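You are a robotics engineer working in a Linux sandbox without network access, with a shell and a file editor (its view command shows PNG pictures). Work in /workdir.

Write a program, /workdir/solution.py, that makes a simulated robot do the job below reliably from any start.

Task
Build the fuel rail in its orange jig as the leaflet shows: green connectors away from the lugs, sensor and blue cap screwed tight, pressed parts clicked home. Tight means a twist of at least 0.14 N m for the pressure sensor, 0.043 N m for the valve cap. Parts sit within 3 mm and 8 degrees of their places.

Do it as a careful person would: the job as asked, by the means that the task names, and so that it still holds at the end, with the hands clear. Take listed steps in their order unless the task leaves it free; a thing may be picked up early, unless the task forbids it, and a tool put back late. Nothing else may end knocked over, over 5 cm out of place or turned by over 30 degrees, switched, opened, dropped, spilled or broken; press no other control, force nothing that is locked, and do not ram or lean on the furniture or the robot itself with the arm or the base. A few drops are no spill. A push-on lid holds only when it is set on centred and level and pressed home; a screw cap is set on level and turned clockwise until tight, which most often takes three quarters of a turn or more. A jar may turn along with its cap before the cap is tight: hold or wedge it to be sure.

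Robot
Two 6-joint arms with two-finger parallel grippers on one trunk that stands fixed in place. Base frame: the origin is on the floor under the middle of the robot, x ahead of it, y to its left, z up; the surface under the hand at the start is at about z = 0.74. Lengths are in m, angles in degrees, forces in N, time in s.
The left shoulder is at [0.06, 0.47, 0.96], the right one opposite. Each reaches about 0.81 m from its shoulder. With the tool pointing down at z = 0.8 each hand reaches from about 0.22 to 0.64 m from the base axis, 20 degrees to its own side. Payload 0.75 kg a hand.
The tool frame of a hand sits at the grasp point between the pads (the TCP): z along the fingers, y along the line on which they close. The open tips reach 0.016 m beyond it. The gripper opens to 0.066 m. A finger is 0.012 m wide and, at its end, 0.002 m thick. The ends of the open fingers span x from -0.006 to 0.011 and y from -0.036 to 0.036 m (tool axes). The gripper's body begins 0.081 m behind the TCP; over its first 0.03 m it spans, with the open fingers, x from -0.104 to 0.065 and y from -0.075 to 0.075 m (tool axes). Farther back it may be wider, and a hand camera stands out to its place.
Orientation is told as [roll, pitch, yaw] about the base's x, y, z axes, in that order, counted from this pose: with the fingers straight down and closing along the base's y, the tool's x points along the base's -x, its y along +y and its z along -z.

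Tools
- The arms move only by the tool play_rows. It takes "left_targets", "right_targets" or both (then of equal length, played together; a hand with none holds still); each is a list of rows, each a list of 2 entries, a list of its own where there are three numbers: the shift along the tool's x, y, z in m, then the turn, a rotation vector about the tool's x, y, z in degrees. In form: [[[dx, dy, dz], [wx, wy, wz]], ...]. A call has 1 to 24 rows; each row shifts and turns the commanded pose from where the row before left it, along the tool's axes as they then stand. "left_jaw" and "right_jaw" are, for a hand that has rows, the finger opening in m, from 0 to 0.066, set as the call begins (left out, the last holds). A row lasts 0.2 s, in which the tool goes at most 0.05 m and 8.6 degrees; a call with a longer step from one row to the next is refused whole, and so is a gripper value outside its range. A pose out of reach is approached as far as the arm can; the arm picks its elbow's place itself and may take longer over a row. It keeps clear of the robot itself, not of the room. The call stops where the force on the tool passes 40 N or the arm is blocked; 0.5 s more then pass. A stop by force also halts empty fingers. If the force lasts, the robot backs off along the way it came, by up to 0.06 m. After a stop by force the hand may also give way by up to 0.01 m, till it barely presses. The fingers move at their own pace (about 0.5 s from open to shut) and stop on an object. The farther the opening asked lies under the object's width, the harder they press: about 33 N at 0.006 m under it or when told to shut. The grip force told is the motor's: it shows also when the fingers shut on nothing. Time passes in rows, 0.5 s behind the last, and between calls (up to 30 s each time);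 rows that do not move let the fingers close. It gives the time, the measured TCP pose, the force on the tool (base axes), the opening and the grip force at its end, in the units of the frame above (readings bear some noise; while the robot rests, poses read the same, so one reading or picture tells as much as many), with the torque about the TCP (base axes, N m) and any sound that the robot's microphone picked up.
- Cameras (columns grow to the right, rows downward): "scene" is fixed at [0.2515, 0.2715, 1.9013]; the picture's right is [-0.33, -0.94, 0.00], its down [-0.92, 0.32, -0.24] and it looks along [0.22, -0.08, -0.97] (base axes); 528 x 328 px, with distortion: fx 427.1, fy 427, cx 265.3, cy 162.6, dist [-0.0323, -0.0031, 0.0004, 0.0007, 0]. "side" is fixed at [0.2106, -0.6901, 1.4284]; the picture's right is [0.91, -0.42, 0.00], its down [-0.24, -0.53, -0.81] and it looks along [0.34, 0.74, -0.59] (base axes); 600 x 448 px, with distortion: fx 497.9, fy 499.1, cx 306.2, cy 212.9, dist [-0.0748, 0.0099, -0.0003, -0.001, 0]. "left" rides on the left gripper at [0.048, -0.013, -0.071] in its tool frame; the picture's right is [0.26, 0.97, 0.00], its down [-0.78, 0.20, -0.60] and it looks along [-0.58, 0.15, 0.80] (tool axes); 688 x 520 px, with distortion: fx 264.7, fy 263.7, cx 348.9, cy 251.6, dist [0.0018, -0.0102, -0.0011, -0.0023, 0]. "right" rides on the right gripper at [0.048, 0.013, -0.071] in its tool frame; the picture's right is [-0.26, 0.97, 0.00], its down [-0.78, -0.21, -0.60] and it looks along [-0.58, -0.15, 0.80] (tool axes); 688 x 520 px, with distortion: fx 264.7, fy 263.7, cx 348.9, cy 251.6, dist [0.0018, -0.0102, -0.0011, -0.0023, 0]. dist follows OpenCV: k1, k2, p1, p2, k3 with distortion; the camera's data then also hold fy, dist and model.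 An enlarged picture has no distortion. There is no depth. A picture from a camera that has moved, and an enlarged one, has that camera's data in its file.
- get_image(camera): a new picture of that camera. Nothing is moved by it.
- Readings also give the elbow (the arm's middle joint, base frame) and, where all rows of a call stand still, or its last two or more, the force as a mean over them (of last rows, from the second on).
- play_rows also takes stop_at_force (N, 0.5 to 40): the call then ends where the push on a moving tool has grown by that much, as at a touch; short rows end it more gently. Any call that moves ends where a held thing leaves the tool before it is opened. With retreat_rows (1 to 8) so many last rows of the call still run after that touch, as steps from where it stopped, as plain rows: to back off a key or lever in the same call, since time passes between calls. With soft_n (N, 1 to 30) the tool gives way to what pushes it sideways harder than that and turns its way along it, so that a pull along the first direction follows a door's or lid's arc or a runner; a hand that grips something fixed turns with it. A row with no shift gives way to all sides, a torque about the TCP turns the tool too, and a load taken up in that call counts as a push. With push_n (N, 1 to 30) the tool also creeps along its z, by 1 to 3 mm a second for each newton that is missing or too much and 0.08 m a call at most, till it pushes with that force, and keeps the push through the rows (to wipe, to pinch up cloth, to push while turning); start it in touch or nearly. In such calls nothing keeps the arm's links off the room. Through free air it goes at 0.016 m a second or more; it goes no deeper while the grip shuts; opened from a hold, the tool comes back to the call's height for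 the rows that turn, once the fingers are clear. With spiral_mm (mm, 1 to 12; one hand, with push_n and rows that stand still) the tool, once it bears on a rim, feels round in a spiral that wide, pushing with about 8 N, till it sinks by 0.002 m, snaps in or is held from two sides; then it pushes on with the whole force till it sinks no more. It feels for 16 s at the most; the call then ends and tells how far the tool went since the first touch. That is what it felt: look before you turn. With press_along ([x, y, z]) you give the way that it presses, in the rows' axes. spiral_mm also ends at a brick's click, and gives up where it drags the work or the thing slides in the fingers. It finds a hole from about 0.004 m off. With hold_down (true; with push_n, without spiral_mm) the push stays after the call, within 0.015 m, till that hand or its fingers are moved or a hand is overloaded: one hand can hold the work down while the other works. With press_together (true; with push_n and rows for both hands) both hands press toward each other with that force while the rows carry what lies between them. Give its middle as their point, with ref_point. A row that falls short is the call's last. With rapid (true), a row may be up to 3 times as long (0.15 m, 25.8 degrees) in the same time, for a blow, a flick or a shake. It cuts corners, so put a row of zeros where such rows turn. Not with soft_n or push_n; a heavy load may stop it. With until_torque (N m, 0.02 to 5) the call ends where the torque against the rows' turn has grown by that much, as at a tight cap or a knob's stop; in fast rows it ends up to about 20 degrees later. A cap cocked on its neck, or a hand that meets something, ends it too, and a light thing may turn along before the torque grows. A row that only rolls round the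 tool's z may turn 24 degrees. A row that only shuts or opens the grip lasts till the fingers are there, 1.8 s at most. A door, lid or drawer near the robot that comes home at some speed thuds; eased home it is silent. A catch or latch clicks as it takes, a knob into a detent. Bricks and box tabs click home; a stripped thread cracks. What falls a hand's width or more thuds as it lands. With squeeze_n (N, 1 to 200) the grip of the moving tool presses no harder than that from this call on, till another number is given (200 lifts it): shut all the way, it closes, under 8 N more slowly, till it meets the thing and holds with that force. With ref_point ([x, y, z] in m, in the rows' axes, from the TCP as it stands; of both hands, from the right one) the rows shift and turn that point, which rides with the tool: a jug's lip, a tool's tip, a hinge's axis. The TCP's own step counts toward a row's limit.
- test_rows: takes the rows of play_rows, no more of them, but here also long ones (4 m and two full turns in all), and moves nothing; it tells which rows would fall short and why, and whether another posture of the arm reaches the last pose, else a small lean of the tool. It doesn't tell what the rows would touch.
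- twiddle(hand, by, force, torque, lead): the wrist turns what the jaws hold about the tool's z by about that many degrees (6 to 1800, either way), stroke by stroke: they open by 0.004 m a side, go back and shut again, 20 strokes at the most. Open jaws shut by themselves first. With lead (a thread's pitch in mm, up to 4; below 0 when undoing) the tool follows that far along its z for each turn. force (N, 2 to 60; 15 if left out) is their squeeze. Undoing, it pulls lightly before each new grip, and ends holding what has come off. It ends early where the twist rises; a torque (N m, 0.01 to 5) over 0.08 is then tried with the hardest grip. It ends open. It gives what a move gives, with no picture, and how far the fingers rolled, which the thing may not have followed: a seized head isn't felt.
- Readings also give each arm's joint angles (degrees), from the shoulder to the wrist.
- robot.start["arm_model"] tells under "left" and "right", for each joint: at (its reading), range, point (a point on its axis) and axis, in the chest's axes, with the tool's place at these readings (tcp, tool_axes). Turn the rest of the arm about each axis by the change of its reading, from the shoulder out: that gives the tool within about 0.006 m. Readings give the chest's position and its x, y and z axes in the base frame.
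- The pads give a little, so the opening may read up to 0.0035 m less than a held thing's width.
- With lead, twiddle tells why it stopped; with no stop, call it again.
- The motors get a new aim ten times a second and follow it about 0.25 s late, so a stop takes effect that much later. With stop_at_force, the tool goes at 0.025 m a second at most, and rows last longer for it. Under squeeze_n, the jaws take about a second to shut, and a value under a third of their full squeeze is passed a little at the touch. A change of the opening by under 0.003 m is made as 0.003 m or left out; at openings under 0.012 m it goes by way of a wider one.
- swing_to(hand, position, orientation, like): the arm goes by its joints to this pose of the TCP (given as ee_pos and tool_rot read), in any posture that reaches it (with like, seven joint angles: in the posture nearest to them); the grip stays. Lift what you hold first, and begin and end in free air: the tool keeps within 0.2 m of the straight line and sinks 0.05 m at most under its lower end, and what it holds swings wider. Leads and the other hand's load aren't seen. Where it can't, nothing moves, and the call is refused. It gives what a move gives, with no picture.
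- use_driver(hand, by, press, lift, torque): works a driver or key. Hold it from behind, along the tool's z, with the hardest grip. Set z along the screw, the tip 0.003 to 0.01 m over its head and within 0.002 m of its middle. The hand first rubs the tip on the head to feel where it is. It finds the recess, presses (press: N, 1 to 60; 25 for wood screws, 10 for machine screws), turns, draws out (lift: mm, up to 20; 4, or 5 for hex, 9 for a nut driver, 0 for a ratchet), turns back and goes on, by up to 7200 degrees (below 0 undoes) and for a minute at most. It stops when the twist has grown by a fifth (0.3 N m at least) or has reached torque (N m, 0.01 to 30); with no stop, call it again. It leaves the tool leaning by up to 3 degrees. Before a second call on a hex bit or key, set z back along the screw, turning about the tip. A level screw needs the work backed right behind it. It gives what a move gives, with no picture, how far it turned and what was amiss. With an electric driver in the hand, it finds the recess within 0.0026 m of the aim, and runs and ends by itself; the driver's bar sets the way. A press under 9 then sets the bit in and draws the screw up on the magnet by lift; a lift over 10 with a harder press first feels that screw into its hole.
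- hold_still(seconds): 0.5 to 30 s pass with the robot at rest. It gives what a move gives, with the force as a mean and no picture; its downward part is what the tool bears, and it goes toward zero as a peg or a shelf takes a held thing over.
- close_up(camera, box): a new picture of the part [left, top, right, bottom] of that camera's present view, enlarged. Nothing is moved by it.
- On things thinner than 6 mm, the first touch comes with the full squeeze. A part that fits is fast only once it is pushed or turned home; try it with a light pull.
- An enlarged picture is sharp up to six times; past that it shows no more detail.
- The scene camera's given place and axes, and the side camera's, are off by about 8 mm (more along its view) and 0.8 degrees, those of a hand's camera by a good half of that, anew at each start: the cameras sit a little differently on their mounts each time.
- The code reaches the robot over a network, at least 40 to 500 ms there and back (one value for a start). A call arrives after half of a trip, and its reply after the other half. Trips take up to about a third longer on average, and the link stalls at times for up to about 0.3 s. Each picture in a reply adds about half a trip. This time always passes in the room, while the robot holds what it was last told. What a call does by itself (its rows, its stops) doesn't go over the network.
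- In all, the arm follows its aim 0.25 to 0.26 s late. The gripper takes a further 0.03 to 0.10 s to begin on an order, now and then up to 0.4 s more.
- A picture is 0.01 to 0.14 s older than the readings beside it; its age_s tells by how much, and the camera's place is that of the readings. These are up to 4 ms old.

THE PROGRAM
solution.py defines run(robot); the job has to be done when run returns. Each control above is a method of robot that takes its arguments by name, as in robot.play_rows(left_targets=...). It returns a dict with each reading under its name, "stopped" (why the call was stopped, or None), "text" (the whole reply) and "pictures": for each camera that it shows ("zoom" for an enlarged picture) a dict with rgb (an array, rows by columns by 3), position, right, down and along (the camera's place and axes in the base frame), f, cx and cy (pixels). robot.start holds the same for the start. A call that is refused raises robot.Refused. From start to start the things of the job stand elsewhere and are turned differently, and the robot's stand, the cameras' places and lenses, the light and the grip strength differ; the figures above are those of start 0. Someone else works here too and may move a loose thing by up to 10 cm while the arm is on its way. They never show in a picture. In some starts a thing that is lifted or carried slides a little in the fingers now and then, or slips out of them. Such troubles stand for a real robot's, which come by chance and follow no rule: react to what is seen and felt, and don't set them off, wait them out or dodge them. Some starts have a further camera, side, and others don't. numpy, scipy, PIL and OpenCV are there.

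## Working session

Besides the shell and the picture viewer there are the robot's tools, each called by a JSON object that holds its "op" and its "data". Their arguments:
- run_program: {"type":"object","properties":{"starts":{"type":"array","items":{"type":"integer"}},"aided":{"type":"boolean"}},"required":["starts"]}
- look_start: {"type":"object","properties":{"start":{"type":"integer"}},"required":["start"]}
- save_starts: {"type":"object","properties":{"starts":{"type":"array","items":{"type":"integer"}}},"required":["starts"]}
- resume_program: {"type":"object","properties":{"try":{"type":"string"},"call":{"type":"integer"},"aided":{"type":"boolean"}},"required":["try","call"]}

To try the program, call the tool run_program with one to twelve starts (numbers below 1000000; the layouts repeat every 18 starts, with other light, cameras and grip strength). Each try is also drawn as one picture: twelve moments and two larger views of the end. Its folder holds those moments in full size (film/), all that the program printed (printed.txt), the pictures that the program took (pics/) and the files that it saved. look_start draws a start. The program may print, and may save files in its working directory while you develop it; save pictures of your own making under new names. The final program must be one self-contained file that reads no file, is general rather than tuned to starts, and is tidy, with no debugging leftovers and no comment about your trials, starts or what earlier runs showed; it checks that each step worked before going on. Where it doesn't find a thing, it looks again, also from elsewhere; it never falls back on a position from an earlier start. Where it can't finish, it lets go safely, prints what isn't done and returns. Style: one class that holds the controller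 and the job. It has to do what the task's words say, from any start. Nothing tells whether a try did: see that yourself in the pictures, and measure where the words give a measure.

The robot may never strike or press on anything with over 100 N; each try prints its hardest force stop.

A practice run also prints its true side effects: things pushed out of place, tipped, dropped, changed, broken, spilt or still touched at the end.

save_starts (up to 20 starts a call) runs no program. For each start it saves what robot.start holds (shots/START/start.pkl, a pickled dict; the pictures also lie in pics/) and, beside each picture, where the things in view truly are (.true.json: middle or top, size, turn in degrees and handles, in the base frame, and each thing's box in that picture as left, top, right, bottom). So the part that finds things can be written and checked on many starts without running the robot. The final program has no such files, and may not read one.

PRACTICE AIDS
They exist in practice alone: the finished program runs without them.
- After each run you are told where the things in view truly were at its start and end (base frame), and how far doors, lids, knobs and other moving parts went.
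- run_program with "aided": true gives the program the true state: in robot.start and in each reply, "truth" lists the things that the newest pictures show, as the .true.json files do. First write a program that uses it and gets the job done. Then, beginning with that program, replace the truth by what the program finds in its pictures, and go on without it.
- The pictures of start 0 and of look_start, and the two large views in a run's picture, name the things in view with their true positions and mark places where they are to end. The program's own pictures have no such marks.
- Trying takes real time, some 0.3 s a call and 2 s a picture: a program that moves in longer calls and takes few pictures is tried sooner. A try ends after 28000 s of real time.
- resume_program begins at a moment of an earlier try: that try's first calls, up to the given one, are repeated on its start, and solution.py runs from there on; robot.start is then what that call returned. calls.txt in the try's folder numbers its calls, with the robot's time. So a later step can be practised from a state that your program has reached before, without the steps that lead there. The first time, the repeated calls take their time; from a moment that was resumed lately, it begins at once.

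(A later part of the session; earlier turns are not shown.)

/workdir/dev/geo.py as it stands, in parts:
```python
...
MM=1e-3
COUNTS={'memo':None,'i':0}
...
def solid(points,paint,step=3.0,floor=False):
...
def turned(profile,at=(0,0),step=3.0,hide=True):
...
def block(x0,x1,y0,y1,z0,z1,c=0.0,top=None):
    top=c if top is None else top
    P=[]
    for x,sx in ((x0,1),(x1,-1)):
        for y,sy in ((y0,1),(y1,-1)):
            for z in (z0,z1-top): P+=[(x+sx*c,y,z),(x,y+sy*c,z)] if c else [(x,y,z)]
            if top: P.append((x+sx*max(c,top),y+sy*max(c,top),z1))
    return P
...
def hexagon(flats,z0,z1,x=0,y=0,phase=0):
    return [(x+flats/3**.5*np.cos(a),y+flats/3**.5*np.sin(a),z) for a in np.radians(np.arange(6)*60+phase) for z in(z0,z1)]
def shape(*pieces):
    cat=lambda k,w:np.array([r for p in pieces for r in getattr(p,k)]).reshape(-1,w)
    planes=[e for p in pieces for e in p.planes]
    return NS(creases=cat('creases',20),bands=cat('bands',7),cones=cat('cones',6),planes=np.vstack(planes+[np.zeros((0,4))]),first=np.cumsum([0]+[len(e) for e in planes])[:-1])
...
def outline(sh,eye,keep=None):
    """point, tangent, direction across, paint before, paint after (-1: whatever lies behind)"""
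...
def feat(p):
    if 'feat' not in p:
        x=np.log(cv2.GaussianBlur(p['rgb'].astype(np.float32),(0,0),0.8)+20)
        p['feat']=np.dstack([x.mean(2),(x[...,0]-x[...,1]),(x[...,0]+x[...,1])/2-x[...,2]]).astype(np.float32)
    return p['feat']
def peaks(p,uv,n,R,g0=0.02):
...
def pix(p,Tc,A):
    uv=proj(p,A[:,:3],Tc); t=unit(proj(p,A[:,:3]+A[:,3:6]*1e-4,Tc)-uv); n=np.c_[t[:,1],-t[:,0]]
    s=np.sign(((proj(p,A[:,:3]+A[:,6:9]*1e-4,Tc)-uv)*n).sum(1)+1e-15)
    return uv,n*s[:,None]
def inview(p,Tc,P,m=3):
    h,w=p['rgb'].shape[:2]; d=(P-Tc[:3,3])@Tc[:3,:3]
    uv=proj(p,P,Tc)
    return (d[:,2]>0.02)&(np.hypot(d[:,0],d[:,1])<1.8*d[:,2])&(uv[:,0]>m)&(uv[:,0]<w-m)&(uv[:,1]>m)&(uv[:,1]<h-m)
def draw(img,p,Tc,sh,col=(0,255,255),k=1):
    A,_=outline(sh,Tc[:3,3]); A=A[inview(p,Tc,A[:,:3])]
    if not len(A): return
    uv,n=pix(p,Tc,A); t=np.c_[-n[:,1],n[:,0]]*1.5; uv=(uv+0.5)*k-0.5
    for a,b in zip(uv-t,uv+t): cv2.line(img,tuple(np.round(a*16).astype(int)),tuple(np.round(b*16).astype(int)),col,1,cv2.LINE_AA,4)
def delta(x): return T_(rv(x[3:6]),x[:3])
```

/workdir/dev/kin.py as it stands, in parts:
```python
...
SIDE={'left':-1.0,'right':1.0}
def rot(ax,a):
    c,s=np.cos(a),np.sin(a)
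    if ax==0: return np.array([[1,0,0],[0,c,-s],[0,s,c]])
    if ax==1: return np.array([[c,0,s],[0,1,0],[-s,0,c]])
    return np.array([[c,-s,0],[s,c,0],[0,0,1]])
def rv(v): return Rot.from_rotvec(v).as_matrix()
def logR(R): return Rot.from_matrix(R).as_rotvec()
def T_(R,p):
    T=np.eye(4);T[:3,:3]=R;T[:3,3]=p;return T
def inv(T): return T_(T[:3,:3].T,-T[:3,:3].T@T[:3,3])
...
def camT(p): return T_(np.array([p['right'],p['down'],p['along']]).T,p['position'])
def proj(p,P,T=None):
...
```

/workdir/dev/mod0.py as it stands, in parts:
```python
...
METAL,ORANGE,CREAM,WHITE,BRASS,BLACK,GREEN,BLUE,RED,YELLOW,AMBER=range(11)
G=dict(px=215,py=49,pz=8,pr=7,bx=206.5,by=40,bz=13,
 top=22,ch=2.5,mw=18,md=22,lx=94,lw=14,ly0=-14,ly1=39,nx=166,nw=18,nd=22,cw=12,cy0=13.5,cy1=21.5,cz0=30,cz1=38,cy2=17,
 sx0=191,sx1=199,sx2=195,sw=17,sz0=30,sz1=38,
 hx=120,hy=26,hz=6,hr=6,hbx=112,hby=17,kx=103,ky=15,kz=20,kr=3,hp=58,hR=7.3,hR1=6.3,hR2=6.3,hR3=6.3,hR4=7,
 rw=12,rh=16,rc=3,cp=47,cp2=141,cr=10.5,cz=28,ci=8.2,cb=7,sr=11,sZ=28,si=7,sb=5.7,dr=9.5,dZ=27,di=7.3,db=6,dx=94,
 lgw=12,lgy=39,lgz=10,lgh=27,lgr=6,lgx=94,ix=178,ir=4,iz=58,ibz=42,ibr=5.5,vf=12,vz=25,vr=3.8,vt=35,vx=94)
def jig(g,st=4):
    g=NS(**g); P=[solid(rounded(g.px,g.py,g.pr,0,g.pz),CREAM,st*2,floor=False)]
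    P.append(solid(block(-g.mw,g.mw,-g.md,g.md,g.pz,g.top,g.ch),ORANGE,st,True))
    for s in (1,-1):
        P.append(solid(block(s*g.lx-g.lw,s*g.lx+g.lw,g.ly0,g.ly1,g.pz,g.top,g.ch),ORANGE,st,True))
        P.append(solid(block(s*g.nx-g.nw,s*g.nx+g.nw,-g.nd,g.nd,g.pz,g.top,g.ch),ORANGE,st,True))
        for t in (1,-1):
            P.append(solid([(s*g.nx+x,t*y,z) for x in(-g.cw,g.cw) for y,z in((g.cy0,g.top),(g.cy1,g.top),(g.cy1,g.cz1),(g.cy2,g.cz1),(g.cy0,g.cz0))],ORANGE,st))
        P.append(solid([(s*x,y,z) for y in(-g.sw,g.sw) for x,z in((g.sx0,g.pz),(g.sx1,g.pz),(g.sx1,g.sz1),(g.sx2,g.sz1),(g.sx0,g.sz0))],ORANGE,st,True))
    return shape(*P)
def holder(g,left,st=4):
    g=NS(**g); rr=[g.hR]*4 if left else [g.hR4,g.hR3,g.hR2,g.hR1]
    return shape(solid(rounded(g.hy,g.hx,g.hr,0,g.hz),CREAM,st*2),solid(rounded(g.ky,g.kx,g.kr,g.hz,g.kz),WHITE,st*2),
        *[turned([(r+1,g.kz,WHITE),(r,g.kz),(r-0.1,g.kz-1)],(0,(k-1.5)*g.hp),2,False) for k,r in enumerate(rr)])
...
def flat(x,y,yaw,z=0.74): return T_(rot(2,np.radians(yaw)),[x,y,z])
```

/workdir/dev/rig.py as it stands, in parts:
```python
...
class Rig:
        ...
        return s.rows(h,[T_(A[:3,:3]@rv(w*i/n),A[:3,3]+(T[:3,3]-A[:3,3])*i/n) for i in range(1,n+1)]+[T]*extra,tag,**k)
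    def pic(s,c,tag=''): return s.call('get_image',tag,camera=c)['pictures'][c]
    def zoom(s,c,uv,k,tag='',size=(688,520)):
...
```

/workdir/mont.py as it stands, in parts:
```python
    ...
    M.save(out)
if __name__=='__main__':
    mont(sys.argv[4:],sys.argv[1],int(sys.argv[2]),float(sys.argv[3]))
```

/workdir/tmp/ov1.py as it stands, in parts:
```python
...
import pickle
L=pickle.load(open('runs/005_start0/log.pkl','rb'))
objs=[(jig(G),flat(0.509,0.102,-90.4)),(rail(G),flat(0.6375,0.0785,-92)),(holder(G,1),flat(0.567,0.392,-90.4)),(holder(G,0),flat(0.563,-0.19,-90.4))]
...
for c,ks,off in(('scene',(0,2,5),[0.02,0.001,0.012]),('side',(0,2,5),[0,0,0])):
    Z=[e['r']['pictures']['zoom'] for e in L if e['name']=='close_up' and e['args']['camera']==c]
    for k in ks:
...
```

View /workdir/tmp/a.png

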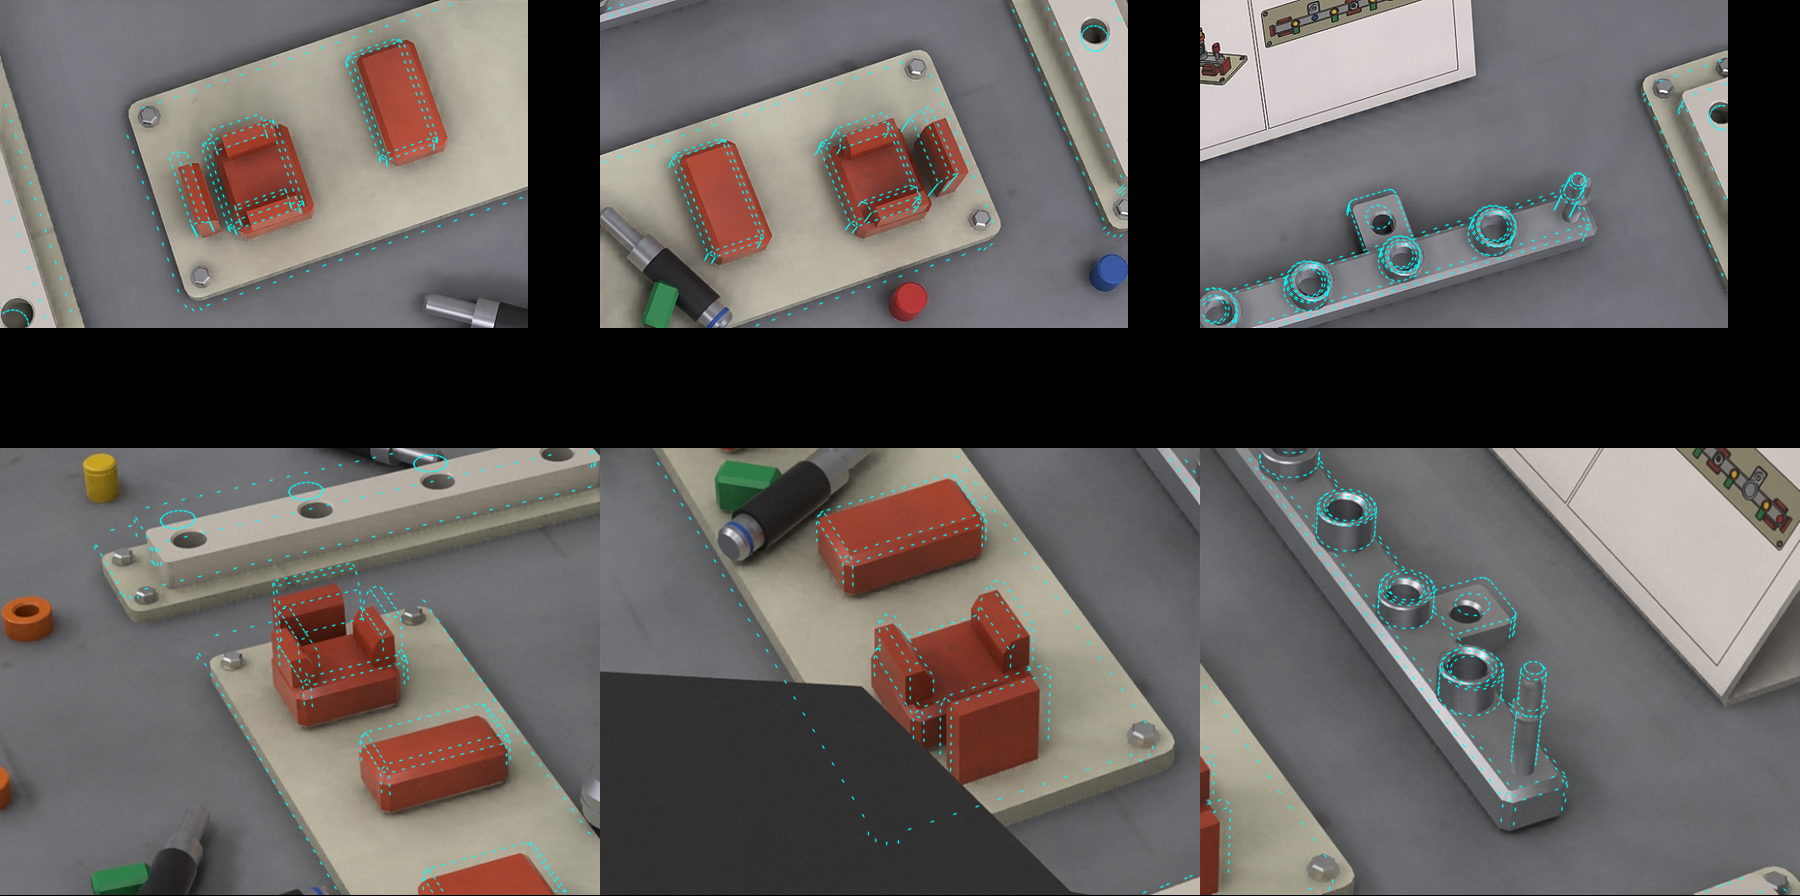

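```bash
cd /workdir; cat >> dev/mod0.py <<'EOF'
G.update(j1=6.7,jz1=10,jo0=3.3,jo1=5.3,j2=8.5,jz2=44,j3=8.1,jz3=54,j4=4.7,jc=1.5,ka=28,kw=6,kt=6,k0=5,k1=27,kzz=31,kc=1.8,
 gR=10.2,gr=5,gH=10,gc=6,yR=7.3,yH=18,yc=1.3,uR=6.8,uH=16,uc=1,lR=7,lH=16,lc=1,
 m0=5.5,mz0=10,m1=11,mz1=13,m2=15,mz2=19,m3=16,mz3=21,m4=15,mz4=25,m5=10.5,
 e0=5,ez0=8,ef=24,ez1=18,e1=8,ez2=20,e2=10.5,ez3=26,e3=8.5,b0=5,bz0=9,b1=9,bc=1.2)
def injector(g,st=2):
    g=NS(**g); a=np.radians(g.ka)
    box=np.array(block(-g.kt,g.kt,-g.kw,g.kw,g.k0,g.k1,g.kc))
    box=np.c_[box[:,1],-(box[:,2]*np.cos(a)+box[:,0]*np.sin(a)),g.kzz-box[:,2]*np.sin(a)+box[:,0]*np.cos(a)]
    return shape(turned([(0,0,METAL),(g.j1-g.jc,0),(g.j1,g.jc),(g.j1,g.jo0,BLUE),(g.j1+0.01,g.jo1,METAL),(g.j1,g.jz1,BLACK),(g.j2,g.jz1),(g.j2,g.jz2),(g.j3,g.jz2,METAL),(g.j3,g.jz3),(g.j4,g.jz3),(g.j4,77),(g.j4-1,78),(0,78)],step=st),solid(box,GREEN,st,True))
def ring(g,st=1.5):
    g=NS(**g); return shape(turned([(g.gr,1,AMBER),(g.gr,0),(g.gR,0),(g.gR,g.gH-0.6),(g.gR-0.6,g.gH),(g.gc,g.gH),(g.gr,g.gH-(g.gc-g.gr)),(g.gr,1)],step=st))
def cap(R,H,c,paint,st=1.5): return shape(turned([(0,0,paint),(R,0),(R,H-c),(R-c,H),(0,H)],step=st))
def damper(g,st=2):
    g=NS(**g); return shape(turned([(0,0,METAL),(g.m0,0),(g.m0,g.mz0),(g.m1,g.mz0),(g.m2,g.mz1),(g.m2,g.mz2),(g.m3,g.mz2),(g.m3,g.mz3),(g.m4,g.mz3),(g.m4,g.mz4),(g.m5,32),(0,32)],step=st))
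def sensor(g,st=2):
    g=NS(**g); return shape(turned([(0,0,BRASS),(g.e0,0),(g.e0,g.ez0)],step=st),solid(hexagon(g.ef,g.ez0,g.ez1),BRASS,st,True),turned([(g.e1,g.ez1,BRASS),(g.e1,g.ez2),(g.e2,g.ez2),(g.e2,g.ez3-1),(g.e2-1,g.ez3),(g.e3,g.ez3,BLACK),(g.e3,44),(g.e3-1,45),(0,45)],step=st))
def bush(g,st=1.5):
    g=NS(**g); return shape(turned([(0,0,BLACK),(g.b0-g.bc,0),(g.b0,g.bc),(g.b0,g.bz0),(g.b1,g.bz0),(g.b1,22),(0,22)],step=st))
def lying(c,az,half,elev=0,spin=0):
    R=rot(2,np.radians(az))@rot(1,np.radians(90-elev))@rot(2,np.radians(spin)); return T_(R,np.array(c)-R[:,2]*half*MM)
EOF
cat > tmp/ba.py <<'EOF'
import sys;sys.path.insert(0,'dev')
from mod0 import *
import geo,pickle,os
np.set_printoptions(precision=2,suppress=True,linewidth=200)
L=pickle.load(open('runs/005_start0/log.pkl','rb'))
B=dict(jig=jig,rail=rail,hl=lambda g:holder(g,1),hr=lambda g:holder(g,0),inj=injector,ring=ring,ycap=lambda g:cap(g['yR'],g['yH'],g['yc'],YELLOW),red=lambda g:cap(g['uR'],g['uH'],g['uc'],RED),blue=lambda g:cap(g['lR'],g['lH'],g['lc'],BLUE),damper=damper,sensor=sensor,bush=bush)
FL=np.array([1e-2,1e-2,1e-6,1e-6,1e-6,0.05])
def views():
    V=[];grp=None
    for i,e in enumerate(L):
        if e['name'] in('get_image','close_up'):
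            c=e['args']['camera']; p=list(e['r']['pictures'].values())[0]
            if e['name']=='get_image': grp=c if c in('scene','side') else i
            if e['name']=='close_up' or c in SIDE: V.append((grp,p))
    return V
V=views()
def load(): return pickle.load(open('tmp/ba.pkl','rb'))
def measure(g,objs,C,R,sel=None):
    sh={};memo={}
    for k in {o[0] for o in objs}:
        geo.COUNTS.update(memo=[],i=0); sh[k]=B[k](g); memo[k]=geo.COUNTS['memo']; geo.COUNTS['memo']=None
    M=[]
    for grp,p in V:
        if sel is not None and grp not in sel: continue
        for oi,(k,T,_) in enumerate(objs):
            Tc=inv(T)@C[grp]; 
            if not inview(p,Tc,np.vstack([sh[k].creases[::7,:3]]),-20).any(): continue
            A,idx=outline(sh[k],Tc[:3,3]); ok=inview(p,Tc,A[:,:3],5); A=A[ok];idx=idx[ok]
            if len(A)<5: continue
            uv,n=pix(p,Tc,A)
            if p.get('dist') is not None:
                dark=cv2.dilate((p['rgb'].max(2)<60).astype(np.uint8),np.ones((5,5)))[uv[:,1].astype(int),uv[:,0].astype(int)]>0
                ok=~dark;A=A[ok];idx=idx[ok];uv=uv[ok];n=n[ok]
                if len(A)<5 or k not in('jig','rail','hl','hr'): continue
            pos,s=peaks(p,uv,n,R); M.append((grp,p,oi,idx,uv,n,pos,s))
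    return sh,memo,M
def step(g,objs,C,sig,free,sel=None,freeobj=True,geosig=1.0):
    sh,memo,M=measure(g,objs,C,int(3*sig)+2,sel)
    gk=list(free); ck=list(C); no=len(objs); N=len(gk)+6*no+6*len(ck); H=np.zeros((N,N)); b=np.zeros(N)
    dsh={k:{} for k in sh}
    for k in sh:
        for j,name in enumerate(gk):
            if name not in USE[k]: continue
            geo.COUNTS.update(memo=memo[k],i=0); s2=B[k]({**g,name:g[name]+0.01}); geo.COUNTS['memo']=None
            if s2.creases.shape==sh[k].creases.shape and np.abs(s2.creases[:,:3]-sh[k].creases[:,:3]).max()<1e-4: dsh[k][j]=s2
    rs=[]
    for grp,p,oi,idx,uv,n,pos,s in M:
        k,T,_=objs[oi]; Tc=inv(T)@C[grp]; P=outline(sh[k],Tc[:3,3],idx)[:,:3]
        w=s*np.exp(-pos**2/2/sig**2); W=w.sum(1); t=(w*pos).sum(1)/(W+1e-9); W=W/(W+0.15)
        J=np.zeros((len(P),N)); f=lambda P,Tc:((proj(p,P,Tc)-uv)*n).sum(1)
        for j,s2 in dsh[k].items(): J[:,j]=f(outline(s2,Tc[:3,3],idx)[:,:3],Tc)/0.01
        for a in range(6):
            d=np.zeros(6);d[a]=1e-6
            T2=T_(rv(d[3:])@T[:3,:3],T[:3,3]+d[:3])
            J[:,len(gk)+6*oi+a]=f(P,inv(T2)@C[grp])/1e-6
            J[:,len(gk)+6*no+6*ck.index(grp)+a]=f(P,Tc@delta(d))/1e-6
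        H+=J.T@(J*W[:,None])/sig**2; b+=J.T@(W*t)/sig**2; rs.append((W*t*t).sum()/W.sum())
    pr=np.r_[np.full(len(gk),geosig),np.concatenate([o[2] if freeobj else np.full(6,1e-7) for o in objs]),np.tile([.02,.02,.02,.05,.05,.05],len(ck))]
    x=np.linalg.solve(H+np.diag(1/pr**2),b)
    for j,name in enumerate(gk): g[name]+=x[j]
    for oi,o in enumerate(objs):
        d=x[len(gk)+6*oi:][:6]; o[1]=T_(rv(d[3:])@o[1][:3,:3],o[1][:3,3]+d[:3])
    for ci,c in enumerate(ck): C[c]=C[c]@delta(x[len(gk)+6*no+6*ci:][:6])
    return np.sqrt(np.mean(rs))
USE={}
for k in B:
    s0=B[k](G); USE[k]=set()
    for name in G:
        s1=B[k]({**G,name:G[name]+1e-4})
        if s1.creases.shape!=s0.creases.shape or np.abs(s1.creases[:,:3]-s0.creases[:,:3]).max()>1e-9: USE[k].add(name)
def show(g,objs,C,ids,out,cols=3,k=1):
    ims=[]; sh={k:B[k](g) for k in B}
    for i in ids:
        grp,p=V[i]; im=np.clip(p['rgb']*1.25,0,255).astype(np.uint8)
        for kk,T,_ in objs: draw(im,p,inv(T)@C[grp],sh[kk])
        cv2.putText(im,str(i),(5,20),0,0.7,(255,255,0),2)
        ims.append(cv2.copyMakeBorder(im,0,520-im.shape[0],0,688-im.shape[1],0))
    while len(ims)%cols: ims.append(ims[0]*0)
    M=np.vstack([np.hstack(ims[i:i+cols]) for i in range(0,len(ims),cols)])
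    cv2.imwrite(out,cv2.resize(M,None,fx=k,fy=k,interpolation=cv2.INTER_AREA)[...,::-1])
if __name__=='__main__':
    g=dict(G)
    objs=[['jig',flat(0.509,0.102,-90.4),FL],['rail',flat(0.6375,0.0785,-92),FL*1e-5],['hl',flat(0.567,0.392,-90.4),FL],['hr',flat(0.563,-0.19,-90.4),FL]]
    C={}
    for grp,p in V: C.setdefault(grp,camT(p))
    C['scene'][:3,3]+=[0.02,0.004,0.012]
    for sig in (12,12,10,8,8,6,6,5,4,4,3,3): r=step(g,objs,C,sig,[],('scene','side'))
    free=[k for k in G if any(k in USE[o[0]] for o in objs)]
    for sig in (4,3,3,2.5,2,2,2,1.5,1.5,1.2,1.2,1,1): r=step(g,objs,C,sig,free,('scene','side'),geosig=0.3); print(sig,r)
    print({k:round(g[k],1) for k in free})
    for o in objs: print(o[0],o[1][:3,3]*1000,np.degrees(logR(o[1][:3,:3])))
    pickle.dump((g,objs,C),open('tmp/ba.pkl','wb'))
    show(g,objs,C,[0,2,5,11,13,16],'tmp/a.png',k=0.85)
EOF
time python3 tmp/ba.py
```

```text
4 1.5838839
3 1.2116215
3 1.140554
2.5 1.0367634
2 0.9373837
2 0.8957781
2 0.87251014
1.5 0.80508673
1.5 0.7906756
1.2 0.74995357
1.2 0.7389711
1 0.6927081
1 0.67465025
{'px': np.float64(214.3), 'py': np.float64(48.4), 'pz': np.float64(11.6), 'pr': np.float64(6.4), 'top': np.float64(23.6), 'ch': np.float64(2.7), 'mw': np.float64(17.9), 'md': np.float64(20.0), 'lx': np.float64(93.0), 'lw': np.float64(14.0), 'ly0': np.float64(-14.1), 'ly1': np.float64(39.5), 'nx': np.float64(165.1), 'nw': np.float64(18.0), 'nd': np.float64(22.7), 'cw': np.float64(12.1), 'cy0': np.float64(12.9), 'cy1': np.float64(20.7), 'cz0': np.float64(30.0), 'cz1': np.float64(38.4), 'cy2': np.float64(17.7), 'sx0': np.float64(190.2), 'sx1': np.float64(199.1), 'sx2': np.float64(193.1), 'sw': np.float64(17.9), 'sz0': np.float64(32.5), 'sz1': np.float64(40.8), 'hx': np.float64(121.9), 'hy': np.float64(26.1), 'hz':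 np.float64(4.2), 'hr': np.float64(6.8), 'kx': np.float64(103.0), 'ky': np.float64(15.1), 'kz': np.float64(17.8), 'kr': np.float64(2.5), 'hp': np.float64(57.8), 'hR': np.float64(7.1), 'hR1': np.float64(5.6), 'hR2': np.float64(5.6), 'hR3': np.float64(6.2), 'hR4': np.float64(6.6), 'rw': np.float64(12.1), 'rh': np.float64(16.0), 'rc': np.float64(2.8), 'cp': np.float64(46.5), 'cp2': np.float64(139.5), 'cr': np.float64(10.0), 'cz': np.float64(29.7), 'ci': np.float64(8.5), 'cb': np.float64(6.8), 'sr': np.float64(10.9), 'sZ': np.float64(25.9), 'si': np.float64(7.3), 'sb': np.float64(7.3), 'dr': np.float64(9.4), 'dZ': np.float64(25.4), 'di': np.float64(7.3), 'db': np.float64(6.0), 'dx': np.float64(92.9), 'lgw': np.float64(12.0), 'lgy': np.float64(38.9), 'lgz': np.float64(7.8), 'lgh': np.float64(25.1), 'lgr': np.float64(5.4), 'lgx': np.float64(92.9), 'ix': np.float64(178.9), 'ir': np.float64(4.0), 'iz': np.float64(57.3), 'ibz': np.float64(41.1), 'ibr': np.float64(5.3), 'vf': np.float64(12.6), 'vz': np.float64(24.8), 'vr': np.float64(3.7), 'vt': np.float64(34.2), 'vx': np.float64(92.9)}
jig [507.27 100.36 740.  ] [  0.    0.  -90.4]
rail [637.5  78.5 740. ] [ -0.  -0. -92.]
hl [569.72 389.84 740.  ] [  0.    -0.   -90.05]
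hr [ 569.69 -189.88  740.  ] [ -0.    -0.   -89.99]
real	1m1.635s
user	1m8.513s
sys	0m0.744s
```

View /workdir/tmp/a.png

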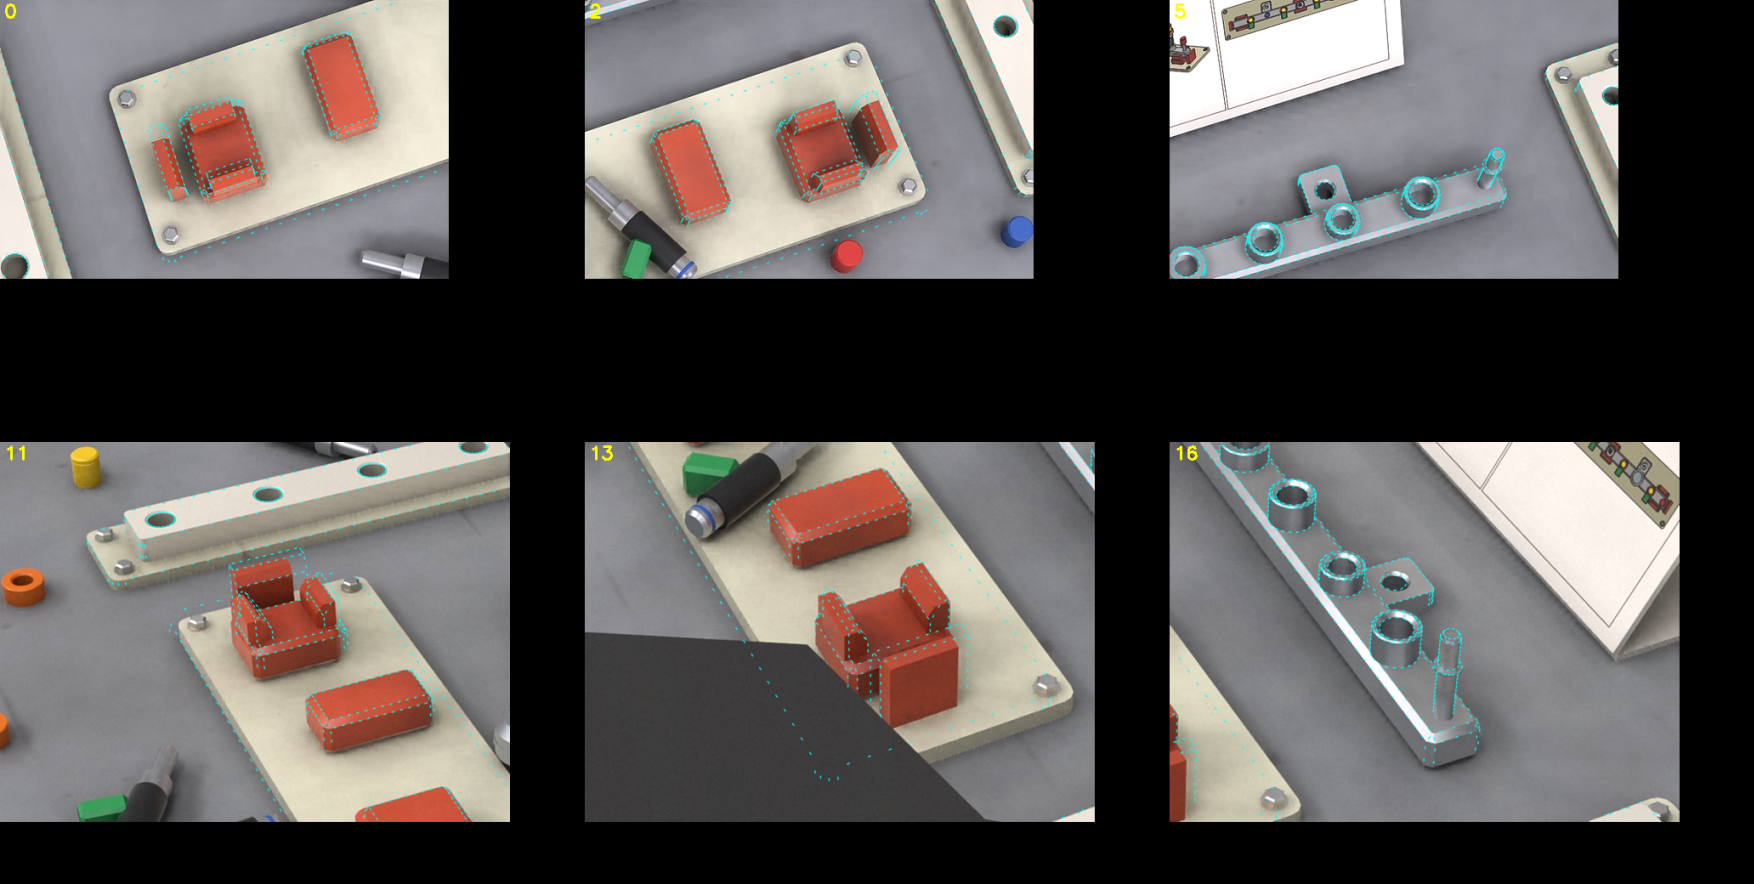

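```bash
cd /workdir; sed -i 's/solid(rounded(g.px,g.py,g.pr,0,g.pz),CREAM/solid(rounded(g.px,g.py,g.pr,0,g.pz,0,g.po),CREAM/; s/^G=dict(px=215/G=dict(po=7,px=215/' dev/mod0.py; cat > tmp/ba2.py <<'EOF'
import sys;sys.path.insert(0,'tmp')
from ba import *
g,objs,C=load()
for k in USE['jig']: g[k]=G[k]
g.update(ly0=-12,ly1=42,lx=93,nx=165,top=22,cy0=12.6,cy1=20.6,cz1=38,cy2=17,sx0=190.5,sx1=198.5,sw=16,sx2=195,sb=5.8,hz=6,kz=18)
objs[0][1]=flat(0.5035,0.1,-90)
free=[k for k in G if any(k in USE[o[0]] for o in objs)]
for sig in (6,5,4): r=step(g,objs,C,sig,[],('scene','side'))
for sig in (4,3,3,2.5,2,2): r=step(g,objs,C,sig,free,('scene','side'),geosig=0.3)
P6=np.array([.003,.003,.0005,.05,.05,.05]);UPR=np.array([.003,.003,1e-6,1e-6,1e-6,1e-6])
objs+=[['inj',lying([.4,.186,.7485],57,39,0,0),P6],['inj',lying([.419,.126,.7485],-174,39,0,0),P6],['inj',lying([.495,.054,.7565],26,39,0,0),P6],['inj',lying([.597,.461,.7485],-55,39,0,0),P6],
 ['ring',flat(.358,.268,0),UPR],['ring',flat(.407,.381,0),UPR],['ycap',flat(.467,.475,0),UPR],['ycap',flat(.678,.458,0),UPR],['damper',flat(.577,.14,0),UPR],['red',flat(.444,-.055,0),UPR],['blue',flat(.425,-.147,0),UPR],
 ['sensor',lying([.621,-.342,.752],175,22.5,-8,0),P6],['bush',lying([.612,-.294,.749],0,11),P6],['bush',lying([.536,-.25,.749],0,11),P6]]
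for o in objs[4:8]:
    o[1]=o[1]@T_(rot(2,np.pi),[0,0,0])@T_(np.eye(3),[0,0.0095,0])
pickle.dump((g,objs,C),open('tmp/ba2.pkl','wb'))
show(g,objs,C,[0,1,2,10,11,13],'tmp/a.png',k=0.85)
print([(i,v[0]) for i,v in enumerate(V)])
EOF
time python3 tmp/ba2.py
```

```text
[(0, 'scene'), (1, 'scene'), (2, 'scene'), (3, 'scene'), (4, 'scene'), (5, 'scene'), (6, 'scene'), (7, 'scene'), (8, 'scene'), (9, 'scene'), (10, 'scene'), (11, 'side'), (12, 'side'), (13, 'side'), (14, 'side'), (15, 'side'), (16, 'side'), (17, 'side'), (18, 'side'), (19, 'side'), (20, 'side'), (21, 'side'), (22, 27), (23, 27), (24, 30), (25, 30), (26, 33), (27, 33), (28, 36), (29, 36), (30, 39), (31, 39), (32, 42), (33, 42), (34, 45), (35, 45), (36, 48), (37, 48), (38, 51), (39, 51), (40, 54), (41, 54), (42, 58), (43, 58), (44, 61), (45, 61), (46, 64), (47, 64), (48, 67), (49, 67), (50, 70), (51, 70)]
real	0m38.761s
user	0m41.228s
sys	0m0.503s
```

View /workdir/tmp/a.png

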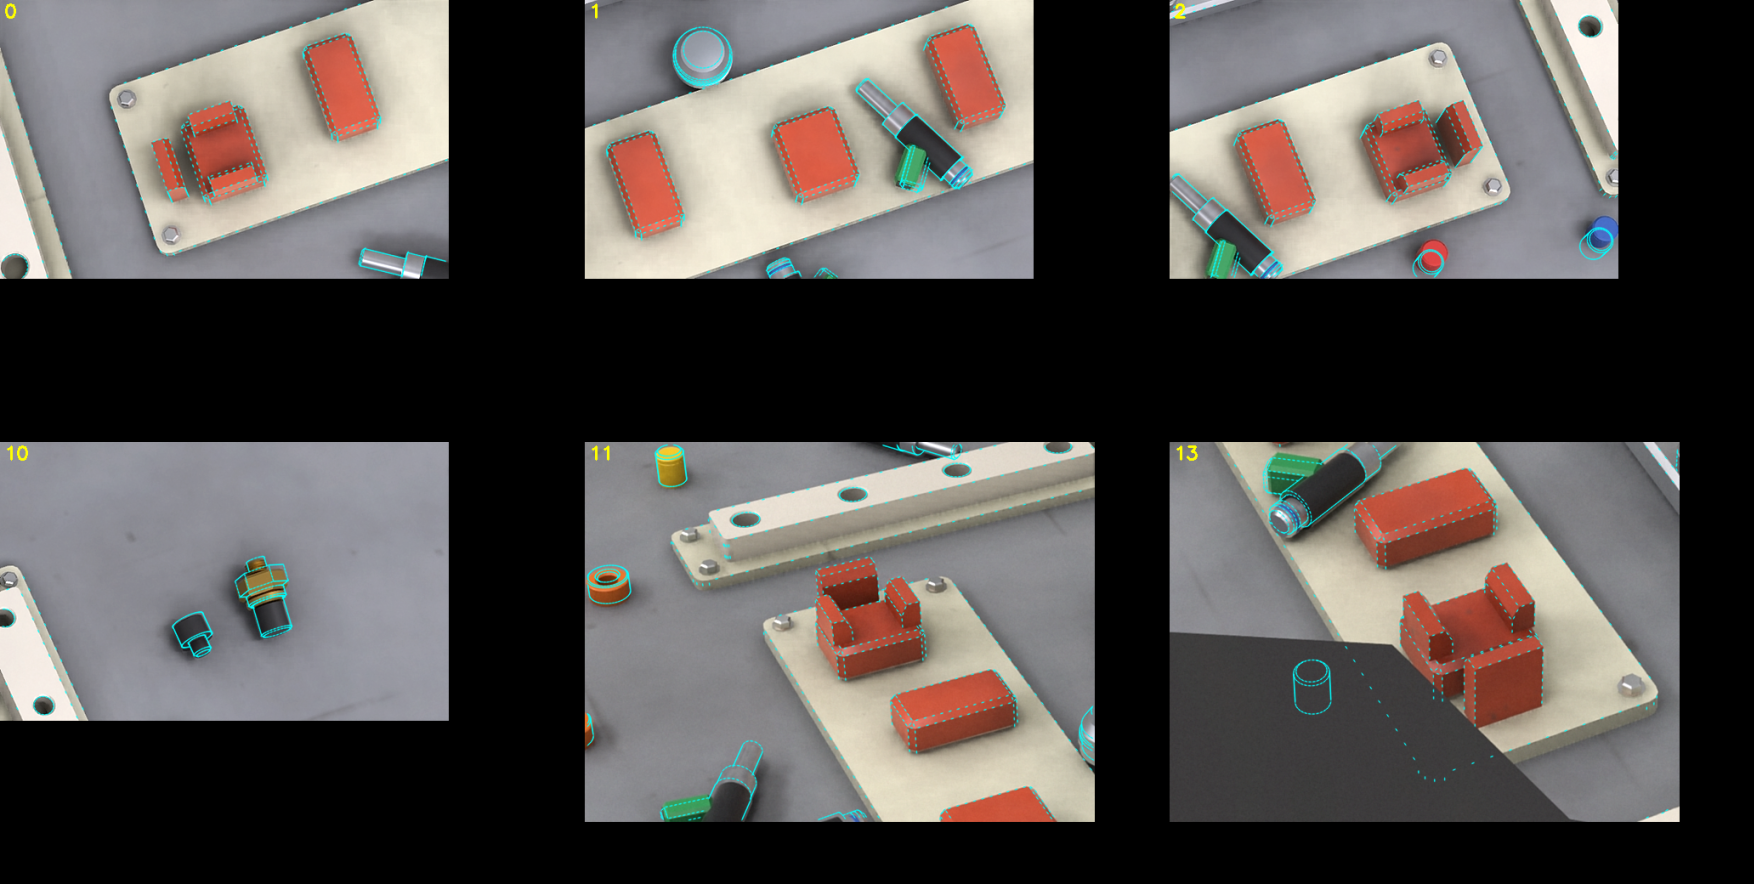

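```bash
cd /workdir; cat >> dev/geo.py <<'EOF'
def chamfer(p,thr=0.02):
    if 'dt' not in p:
        f=feat(p); gx=cv2.Sobel(f,-1,1,0)/8; gy=cv2.Sobel(f,-1,0,1)/8
        k=(gx*gx+gy*gy).argmax(2)[...,None]; gx=np.take_along_axis(gx,k,2)[...,0]; gy=np.take_along_axis(gy,k,2)[...,0]
        e=cv2.Canny((gx*1e4).astype(np.int16),(gy*1e4).astype(np.int16),thr*0.6e4,thr*1e4,L2gradient=True)>0
        a=np.arctan2(gy,gx)*8/np.pi
        p['dt']=np.stack([cv2.distanceTransform((~(e&(np.abs((a-b+4)%8-4)<0.9))).astype(np.uint8),cv2.DIST_L2,3) for b in range(8)])
    return p['dt']
def cem(p,Tc,A,sig,caps=(20,14,10,7,5,4,3),n=1500,seed=0):
    rng=np.random.default_rng(seed); dt=chamfer(p); h,w=dt.shape[1:]
    uv,nn=pix(p,Tc,A); b=np.round(np.arctan2(nn[:,1],nn[:,0])*8/np.pi).astype(int)%8
    J=np.stack([(proj(p,A[:,:3],Tc@delta(d*1e-5))-uv)/1e-5 for d in np.eye(6)])
    X=rng.normal(size=(n*4,6))*sig
    for cap in caps:
        q=uv+np.tensordot(X,J,1); u=np.clip(q[...,0]+.5,0,w-1).astype(int); v=np.clip(q[...,1]+.5,0,h-1).astype(int)
        c=np.minimum(dt[b,v,u],cap).mean(1)/cap+0.002*((X/sig)**2).sum(1)
        E=X[np.argsort(c)[:40]]; best=E[0]
        X=np.vstack([E,E[rng.integers(0,20,n)]+rng.multivariate_normal(np.zeros(6),np.cov(E.T),n)*0.6])
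    return Tc@delta(best),c.min()
EOF
cat > tmp/ba3.py <<'EOF'
import sys;sys.path.insert(0,'tmp')
from ba import *
g,objs,C=pickle.load(open('tmp/ba2.pkl','rb'))
objs[13][1]=flat(.449,-.057,0);objs[14][1]=flat(.431,-.153,0)
for sig in (6,5,4,3,2): r=step(g,objs,C,sig,[],('scene','side'))
sh={k:B[k](g) for k in B}
for grp,p in V:
    if p.get('dist') is None: continue
    AA=[]
    for k,T,_ in objs:
        A,_=outline(sh[k],(inv(T)@C[grp])[:3,3]); A=A[A[:,10]<0]; A=A[::max(1,len(A)//(120 if k in('jig','hl','hr') else 15))]
        A[:,:3]=A[:,:3]@T[:3,:3].T+T[:3,3]; A[:,3:6]=A[:,3:6]@T[:3,:3].T;A[:,6:9]=A[:,6:9]@T[:3,:3].T; AA.append(A)
    A=np.vstack(AA);A=A[inview(p,C[grp],A[:,:3],5)]
    uv=proj(p,A[:,:3],C[grp]).astype(int); A=A[(cv2.blur(p['rgb'].max(2),(15,15))>65)[uv[:,1],uv[:,0]]]
    T,c=cem(p,C[grp],A,np.array([.008]*3+[.04]*3),caps=(25,20,15,12,10,8,6,5,4,4,3,3)); D=inv(camT(p))@T; C[grp]=T
    print(grp,len(A),round(c,2),D[:3,3]*1000,np.degrees(logR(D[:3,:3])))
hand=[k for k in C if k not in('scene','side')]
for sig in (6,4,3,2): r=step(g,objs,C,sig,[],hand,freeobj=False)
pickle.dump((g,objs,C),open('tmp/ba3.pkl','wb'))
show(g,objs,C,range(23,52,2),'tmp/a.png',cols=5,k=0.55)
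EOF
time python3 tmp/ba3.py
```

```text
27 213 0.43 [-1.97  6.64  5.2 ] [ 1.53  2.04 -4.05]
30 348 0.34 [-0.19  2.43  4.18] [ 0.08  1.39 -4.56]
33 202 0.27 [-0.95  6.34  5.4 ] [ 1.22  2.07 -4.32]
36 95 0.37 [-2.04  2.91  6.98] [-0.25  2.99 -4.99]
39 180 0.22 [-0.09  5.83  4.27] [ 1.28  1.32 -4.43]
42 188 0.28 [2.81 4.18 6.76] [ 0.28  3.5  -3.79]
45 225 0.15 [-0.9   5.38  5.29] [ 0.83  2.13 -4.77]
48 111 0.37 [2.57 0.94 7.12] [-0.4   2.27 -4.74]
51 25 0.42 [-5.86  6.21  1.52] [ 0.31  4.37 -2.51]
54 36 0.46 [ 5.25  3.03 -1.93] [-1.6   1.66 -5.47]
58 111 0.36 [13.62 -0.05 -6.68] [-1.82  0.73 -0.65]
61 45 0.21 [10.93 -0.02 -6.47] [-1.65 -1.32 -1.39]
64 51 0.13 [11.89 -4.56 -7.4 ] [-3.38 -1.18 -1.39]
67 248 0.19 [ 9.45 -4.44 -4.64] [-2.89 -0.16 -0.49]
70 230 0.25 [10.35 -2.95 -9.  ] [-2.11  1.56  0.32]
real	0m30.339s
user	0m33.933s
sys	0m0.754s
```

View /workdir/tmp/a.png

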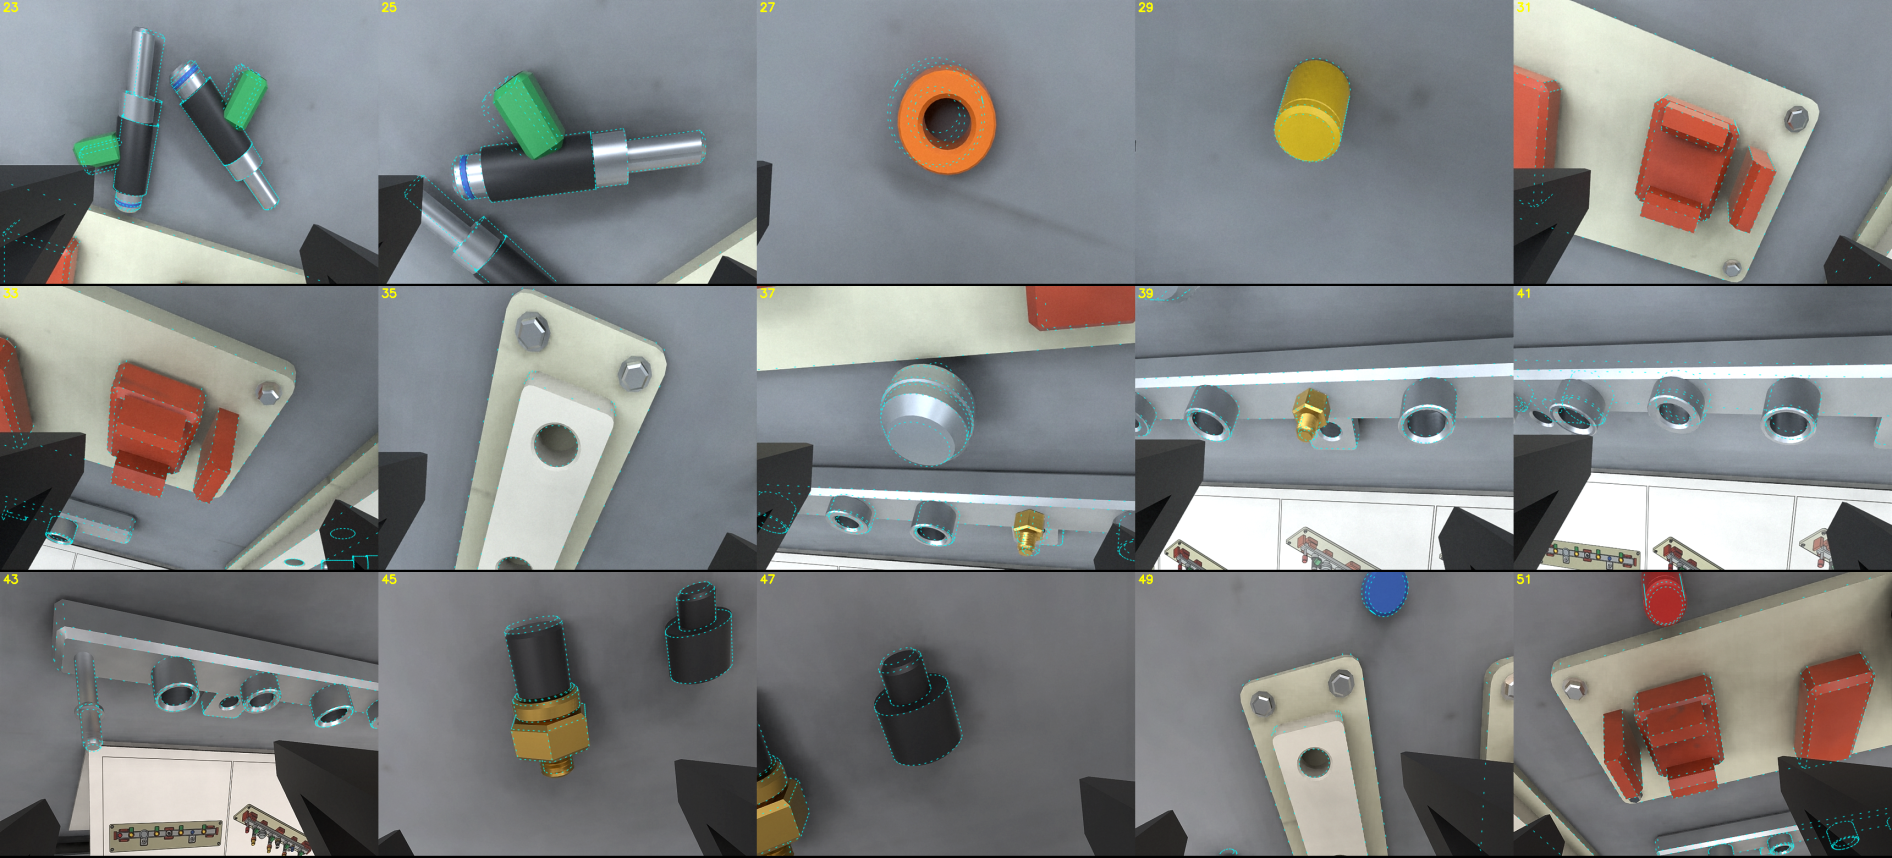

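```bash
cd /workdir; cat > tmp/ba4.py <<'EOF'
import sys;sys.path.insert(0,'tmp')
from ba import *
g,objs,C=pickle.load(open('tmp/ba3.pkl','rb'))
hand=[k for k in C if k not in('scene','side')]
sh={k:B[k](g) for k in B}
grp,p=V[41]; T=objs[1][1]; A,_=outline(sh['rail'],(inv(T)@C[grp])[:3,3]); A=A[inview(p,inv(T)@C[grp],A[:,:3],5)]
C[grp]=camT(p)@inv(camT(V[39][1]))@C[V[39][0]]
Tc,c=cem(p,inv(T)@C[grp],A[::2],np.array([.003]*3+[.015]*3),caps=(25,20,15,12,10,8,6,5,4,4,3,3)); C[grp]=T@Tc
for sig in (14,12,10,8,7,6): r=step(g,objs,C,sig,[],[27,30,33],freeobj=True)
free=list(G)
for sig in (5,5,4,4,3,3,2.5,2.5,2,2,2,1.5,1.5,1.5,1.2,1.2,1,1): r=step(g,objs,C,sig,free,None,geosig=0.2); print(sig,round(r,2),end=';')
print(' '.join(f'{k}={g[k]:.1f}' for k in free))
for o in objs: print(o[0],o[1][:3,3]*1000,o[1][:3,2],np.degrees(np.arctan2(o[1][1,0],o[1][0,0])).round(2))
pickle.dump((g,objs,C),open('tmp/ba4.pkl','wb'))
show(g,objs,C,[25,27,29,31,37,41,43,45,51],'tmp/a.png',cols=3,k=0.95)
EOF
time python3 tmp/ba4.py
```

```text
5 1.99;5 1.78;4 1.46;4 1.39;3 1.21;3 1.16;2.5 1.07;2.5 1.03;2 0.94;2 0.92;2 0.9;1.5 0.83;1.5 0.81;1.5 0.8;1.2 0.75;1.2 0.73;1 0.69;1 0.68;po=9.0 px=215.1 py=49.1 pz=7.9 pr=6.1 bx=206.5 by=40.0 bz=13.0 top=25.7 ch=2.7 mw=17.9 md=21.9 lx=93.0 lw=14.0 ly0=-11.9 ly1=41.0 nx=165.0 nw=18.0 nd=22.0 cw=12.0 cy0=12.5 cy1=22.0 cz0=34.1 cz1=38.8 cy2=15.4 sx0=190.6 sx1=200.0 sx2=193.5 sw=14.0 sz0=34.2 sz1=38.9 hx=122.3 hy=26.2 hz=5.9 hr=6.9 hbx=112.0 hby=17.0 kx=102.7 ky=15.1 kz=19.6 kr=1.4 hp=58.0 hR=7.1 hR1=5.4 hR2=3.5 hR3=4.6 hR4=6.6 rw=12.1 rh=18.0 rc=2.8 cp=46.5 cp2=139.5 cr=10.1 cz=31.9 ci=8.5 cb=6.8 sr=10.9 sZ=27.9 si=7.4 sb=6.1 dr=9.4 dZ=27.7 di=7.2 db=5.8 dx=93.0 lgw=12.0 lgy=39.2 lgz=9.6 lgh=25.1 lgr=5.2 lgx=93.0 ix=179.1 ir=4.0 iz=57.7 ibz=42.3 ibr=4.2 vf=12.9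 vz=26.8 vr=3.9 vt=35.8 vx=93.0 j1=6.6 jz1=10.9 jo0=3.5 jo1=5.4 j2=8.3 jz2=44.7 j3=7.8 jz3=54.8 j4=4.7 jc=3.4 ka=23.7 kw=6.3 kt=5.7 k0=5.5 k1=27.3 kzz=33.5 kc=-0.0 gR=10.6 gr=5.2 gH=8.8 gc=5.2 yR=7.3 yH=17.5 yc=0.9 uR=7.5 uH=17.0 uc=0.3 lR=7.1 lH=15.2 lc=-0.1 m0=4.7 mz0=10.0 m1=11.0 mz1=12.9 m2=16.0 mz2=19.9 m3=16.5 mz3=19.8 m4=16.1 mz4=26.0 m5=11.9 e0=5.5 ez0=9.4 ef=24.0 ez1=18.1 e1=8.0 ez2=19.8 e2=10.4 ez3=26.9 e3=8.3 b0=4.8 bz0=8.0 b1=8.7 bc=1.2
jig [504.87 100.18 740.  ] [-0. -0.  1.] -89.99
rail [637.5  78.5 740. ] [-0. -0.  1.] -92.0
hl [569.63 390.19 740.  ] [-0.  0.  1.] -90.0
hr [ 569.85 -187.84  740.  ] [-0.  0.  1.] -88.78
inj [386.92 147.38 748.51] [0.54 0.84 0.  ] 155.53
inj [457.04 139.88 748.67] [-0.99 -0.12 -0.06] 178.25
inj [463.89  27.99 756.38] [ 0.9   0.44 -0.  ] 113.45
inj [567.21 487.78 748.33] [ 0.58 -0.82 -0.  ] 34.43
ring [358.39 268.75 740.  ] [-0. -0.  1.] -0.0
ring [406.63 381.66 740.  ] [0. 0. 1.] 0.0
ycap [467.   475.63 740.  ] [0. 0. 1.] 0.0
ycap [678.   458.67 740.  ] [-0. -0.  1.] 0.0
damper [576.74 140.2  740.  ] [-0. -0.  1.] -0.0
red [448.08 -58.48 740.  ] [0. 0. 1.] -0.0
blue [ 430.5  -152.92  740.  ] [ 0. -0.  1.] -0.0
sensor [ 642.63 -343.74  754.53] [-0.98  0.08 -0.16] -12.79
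bush [ 600.83 -294.36  748.75] [ 1.    0.02 -0.04] -179.11
bush [ 529.23 -248.25  749.14] [ 0.86 -0.38  0.34] -16.88
real	2m2.748s
user	2m25.550s
sys	0m0.459s
```

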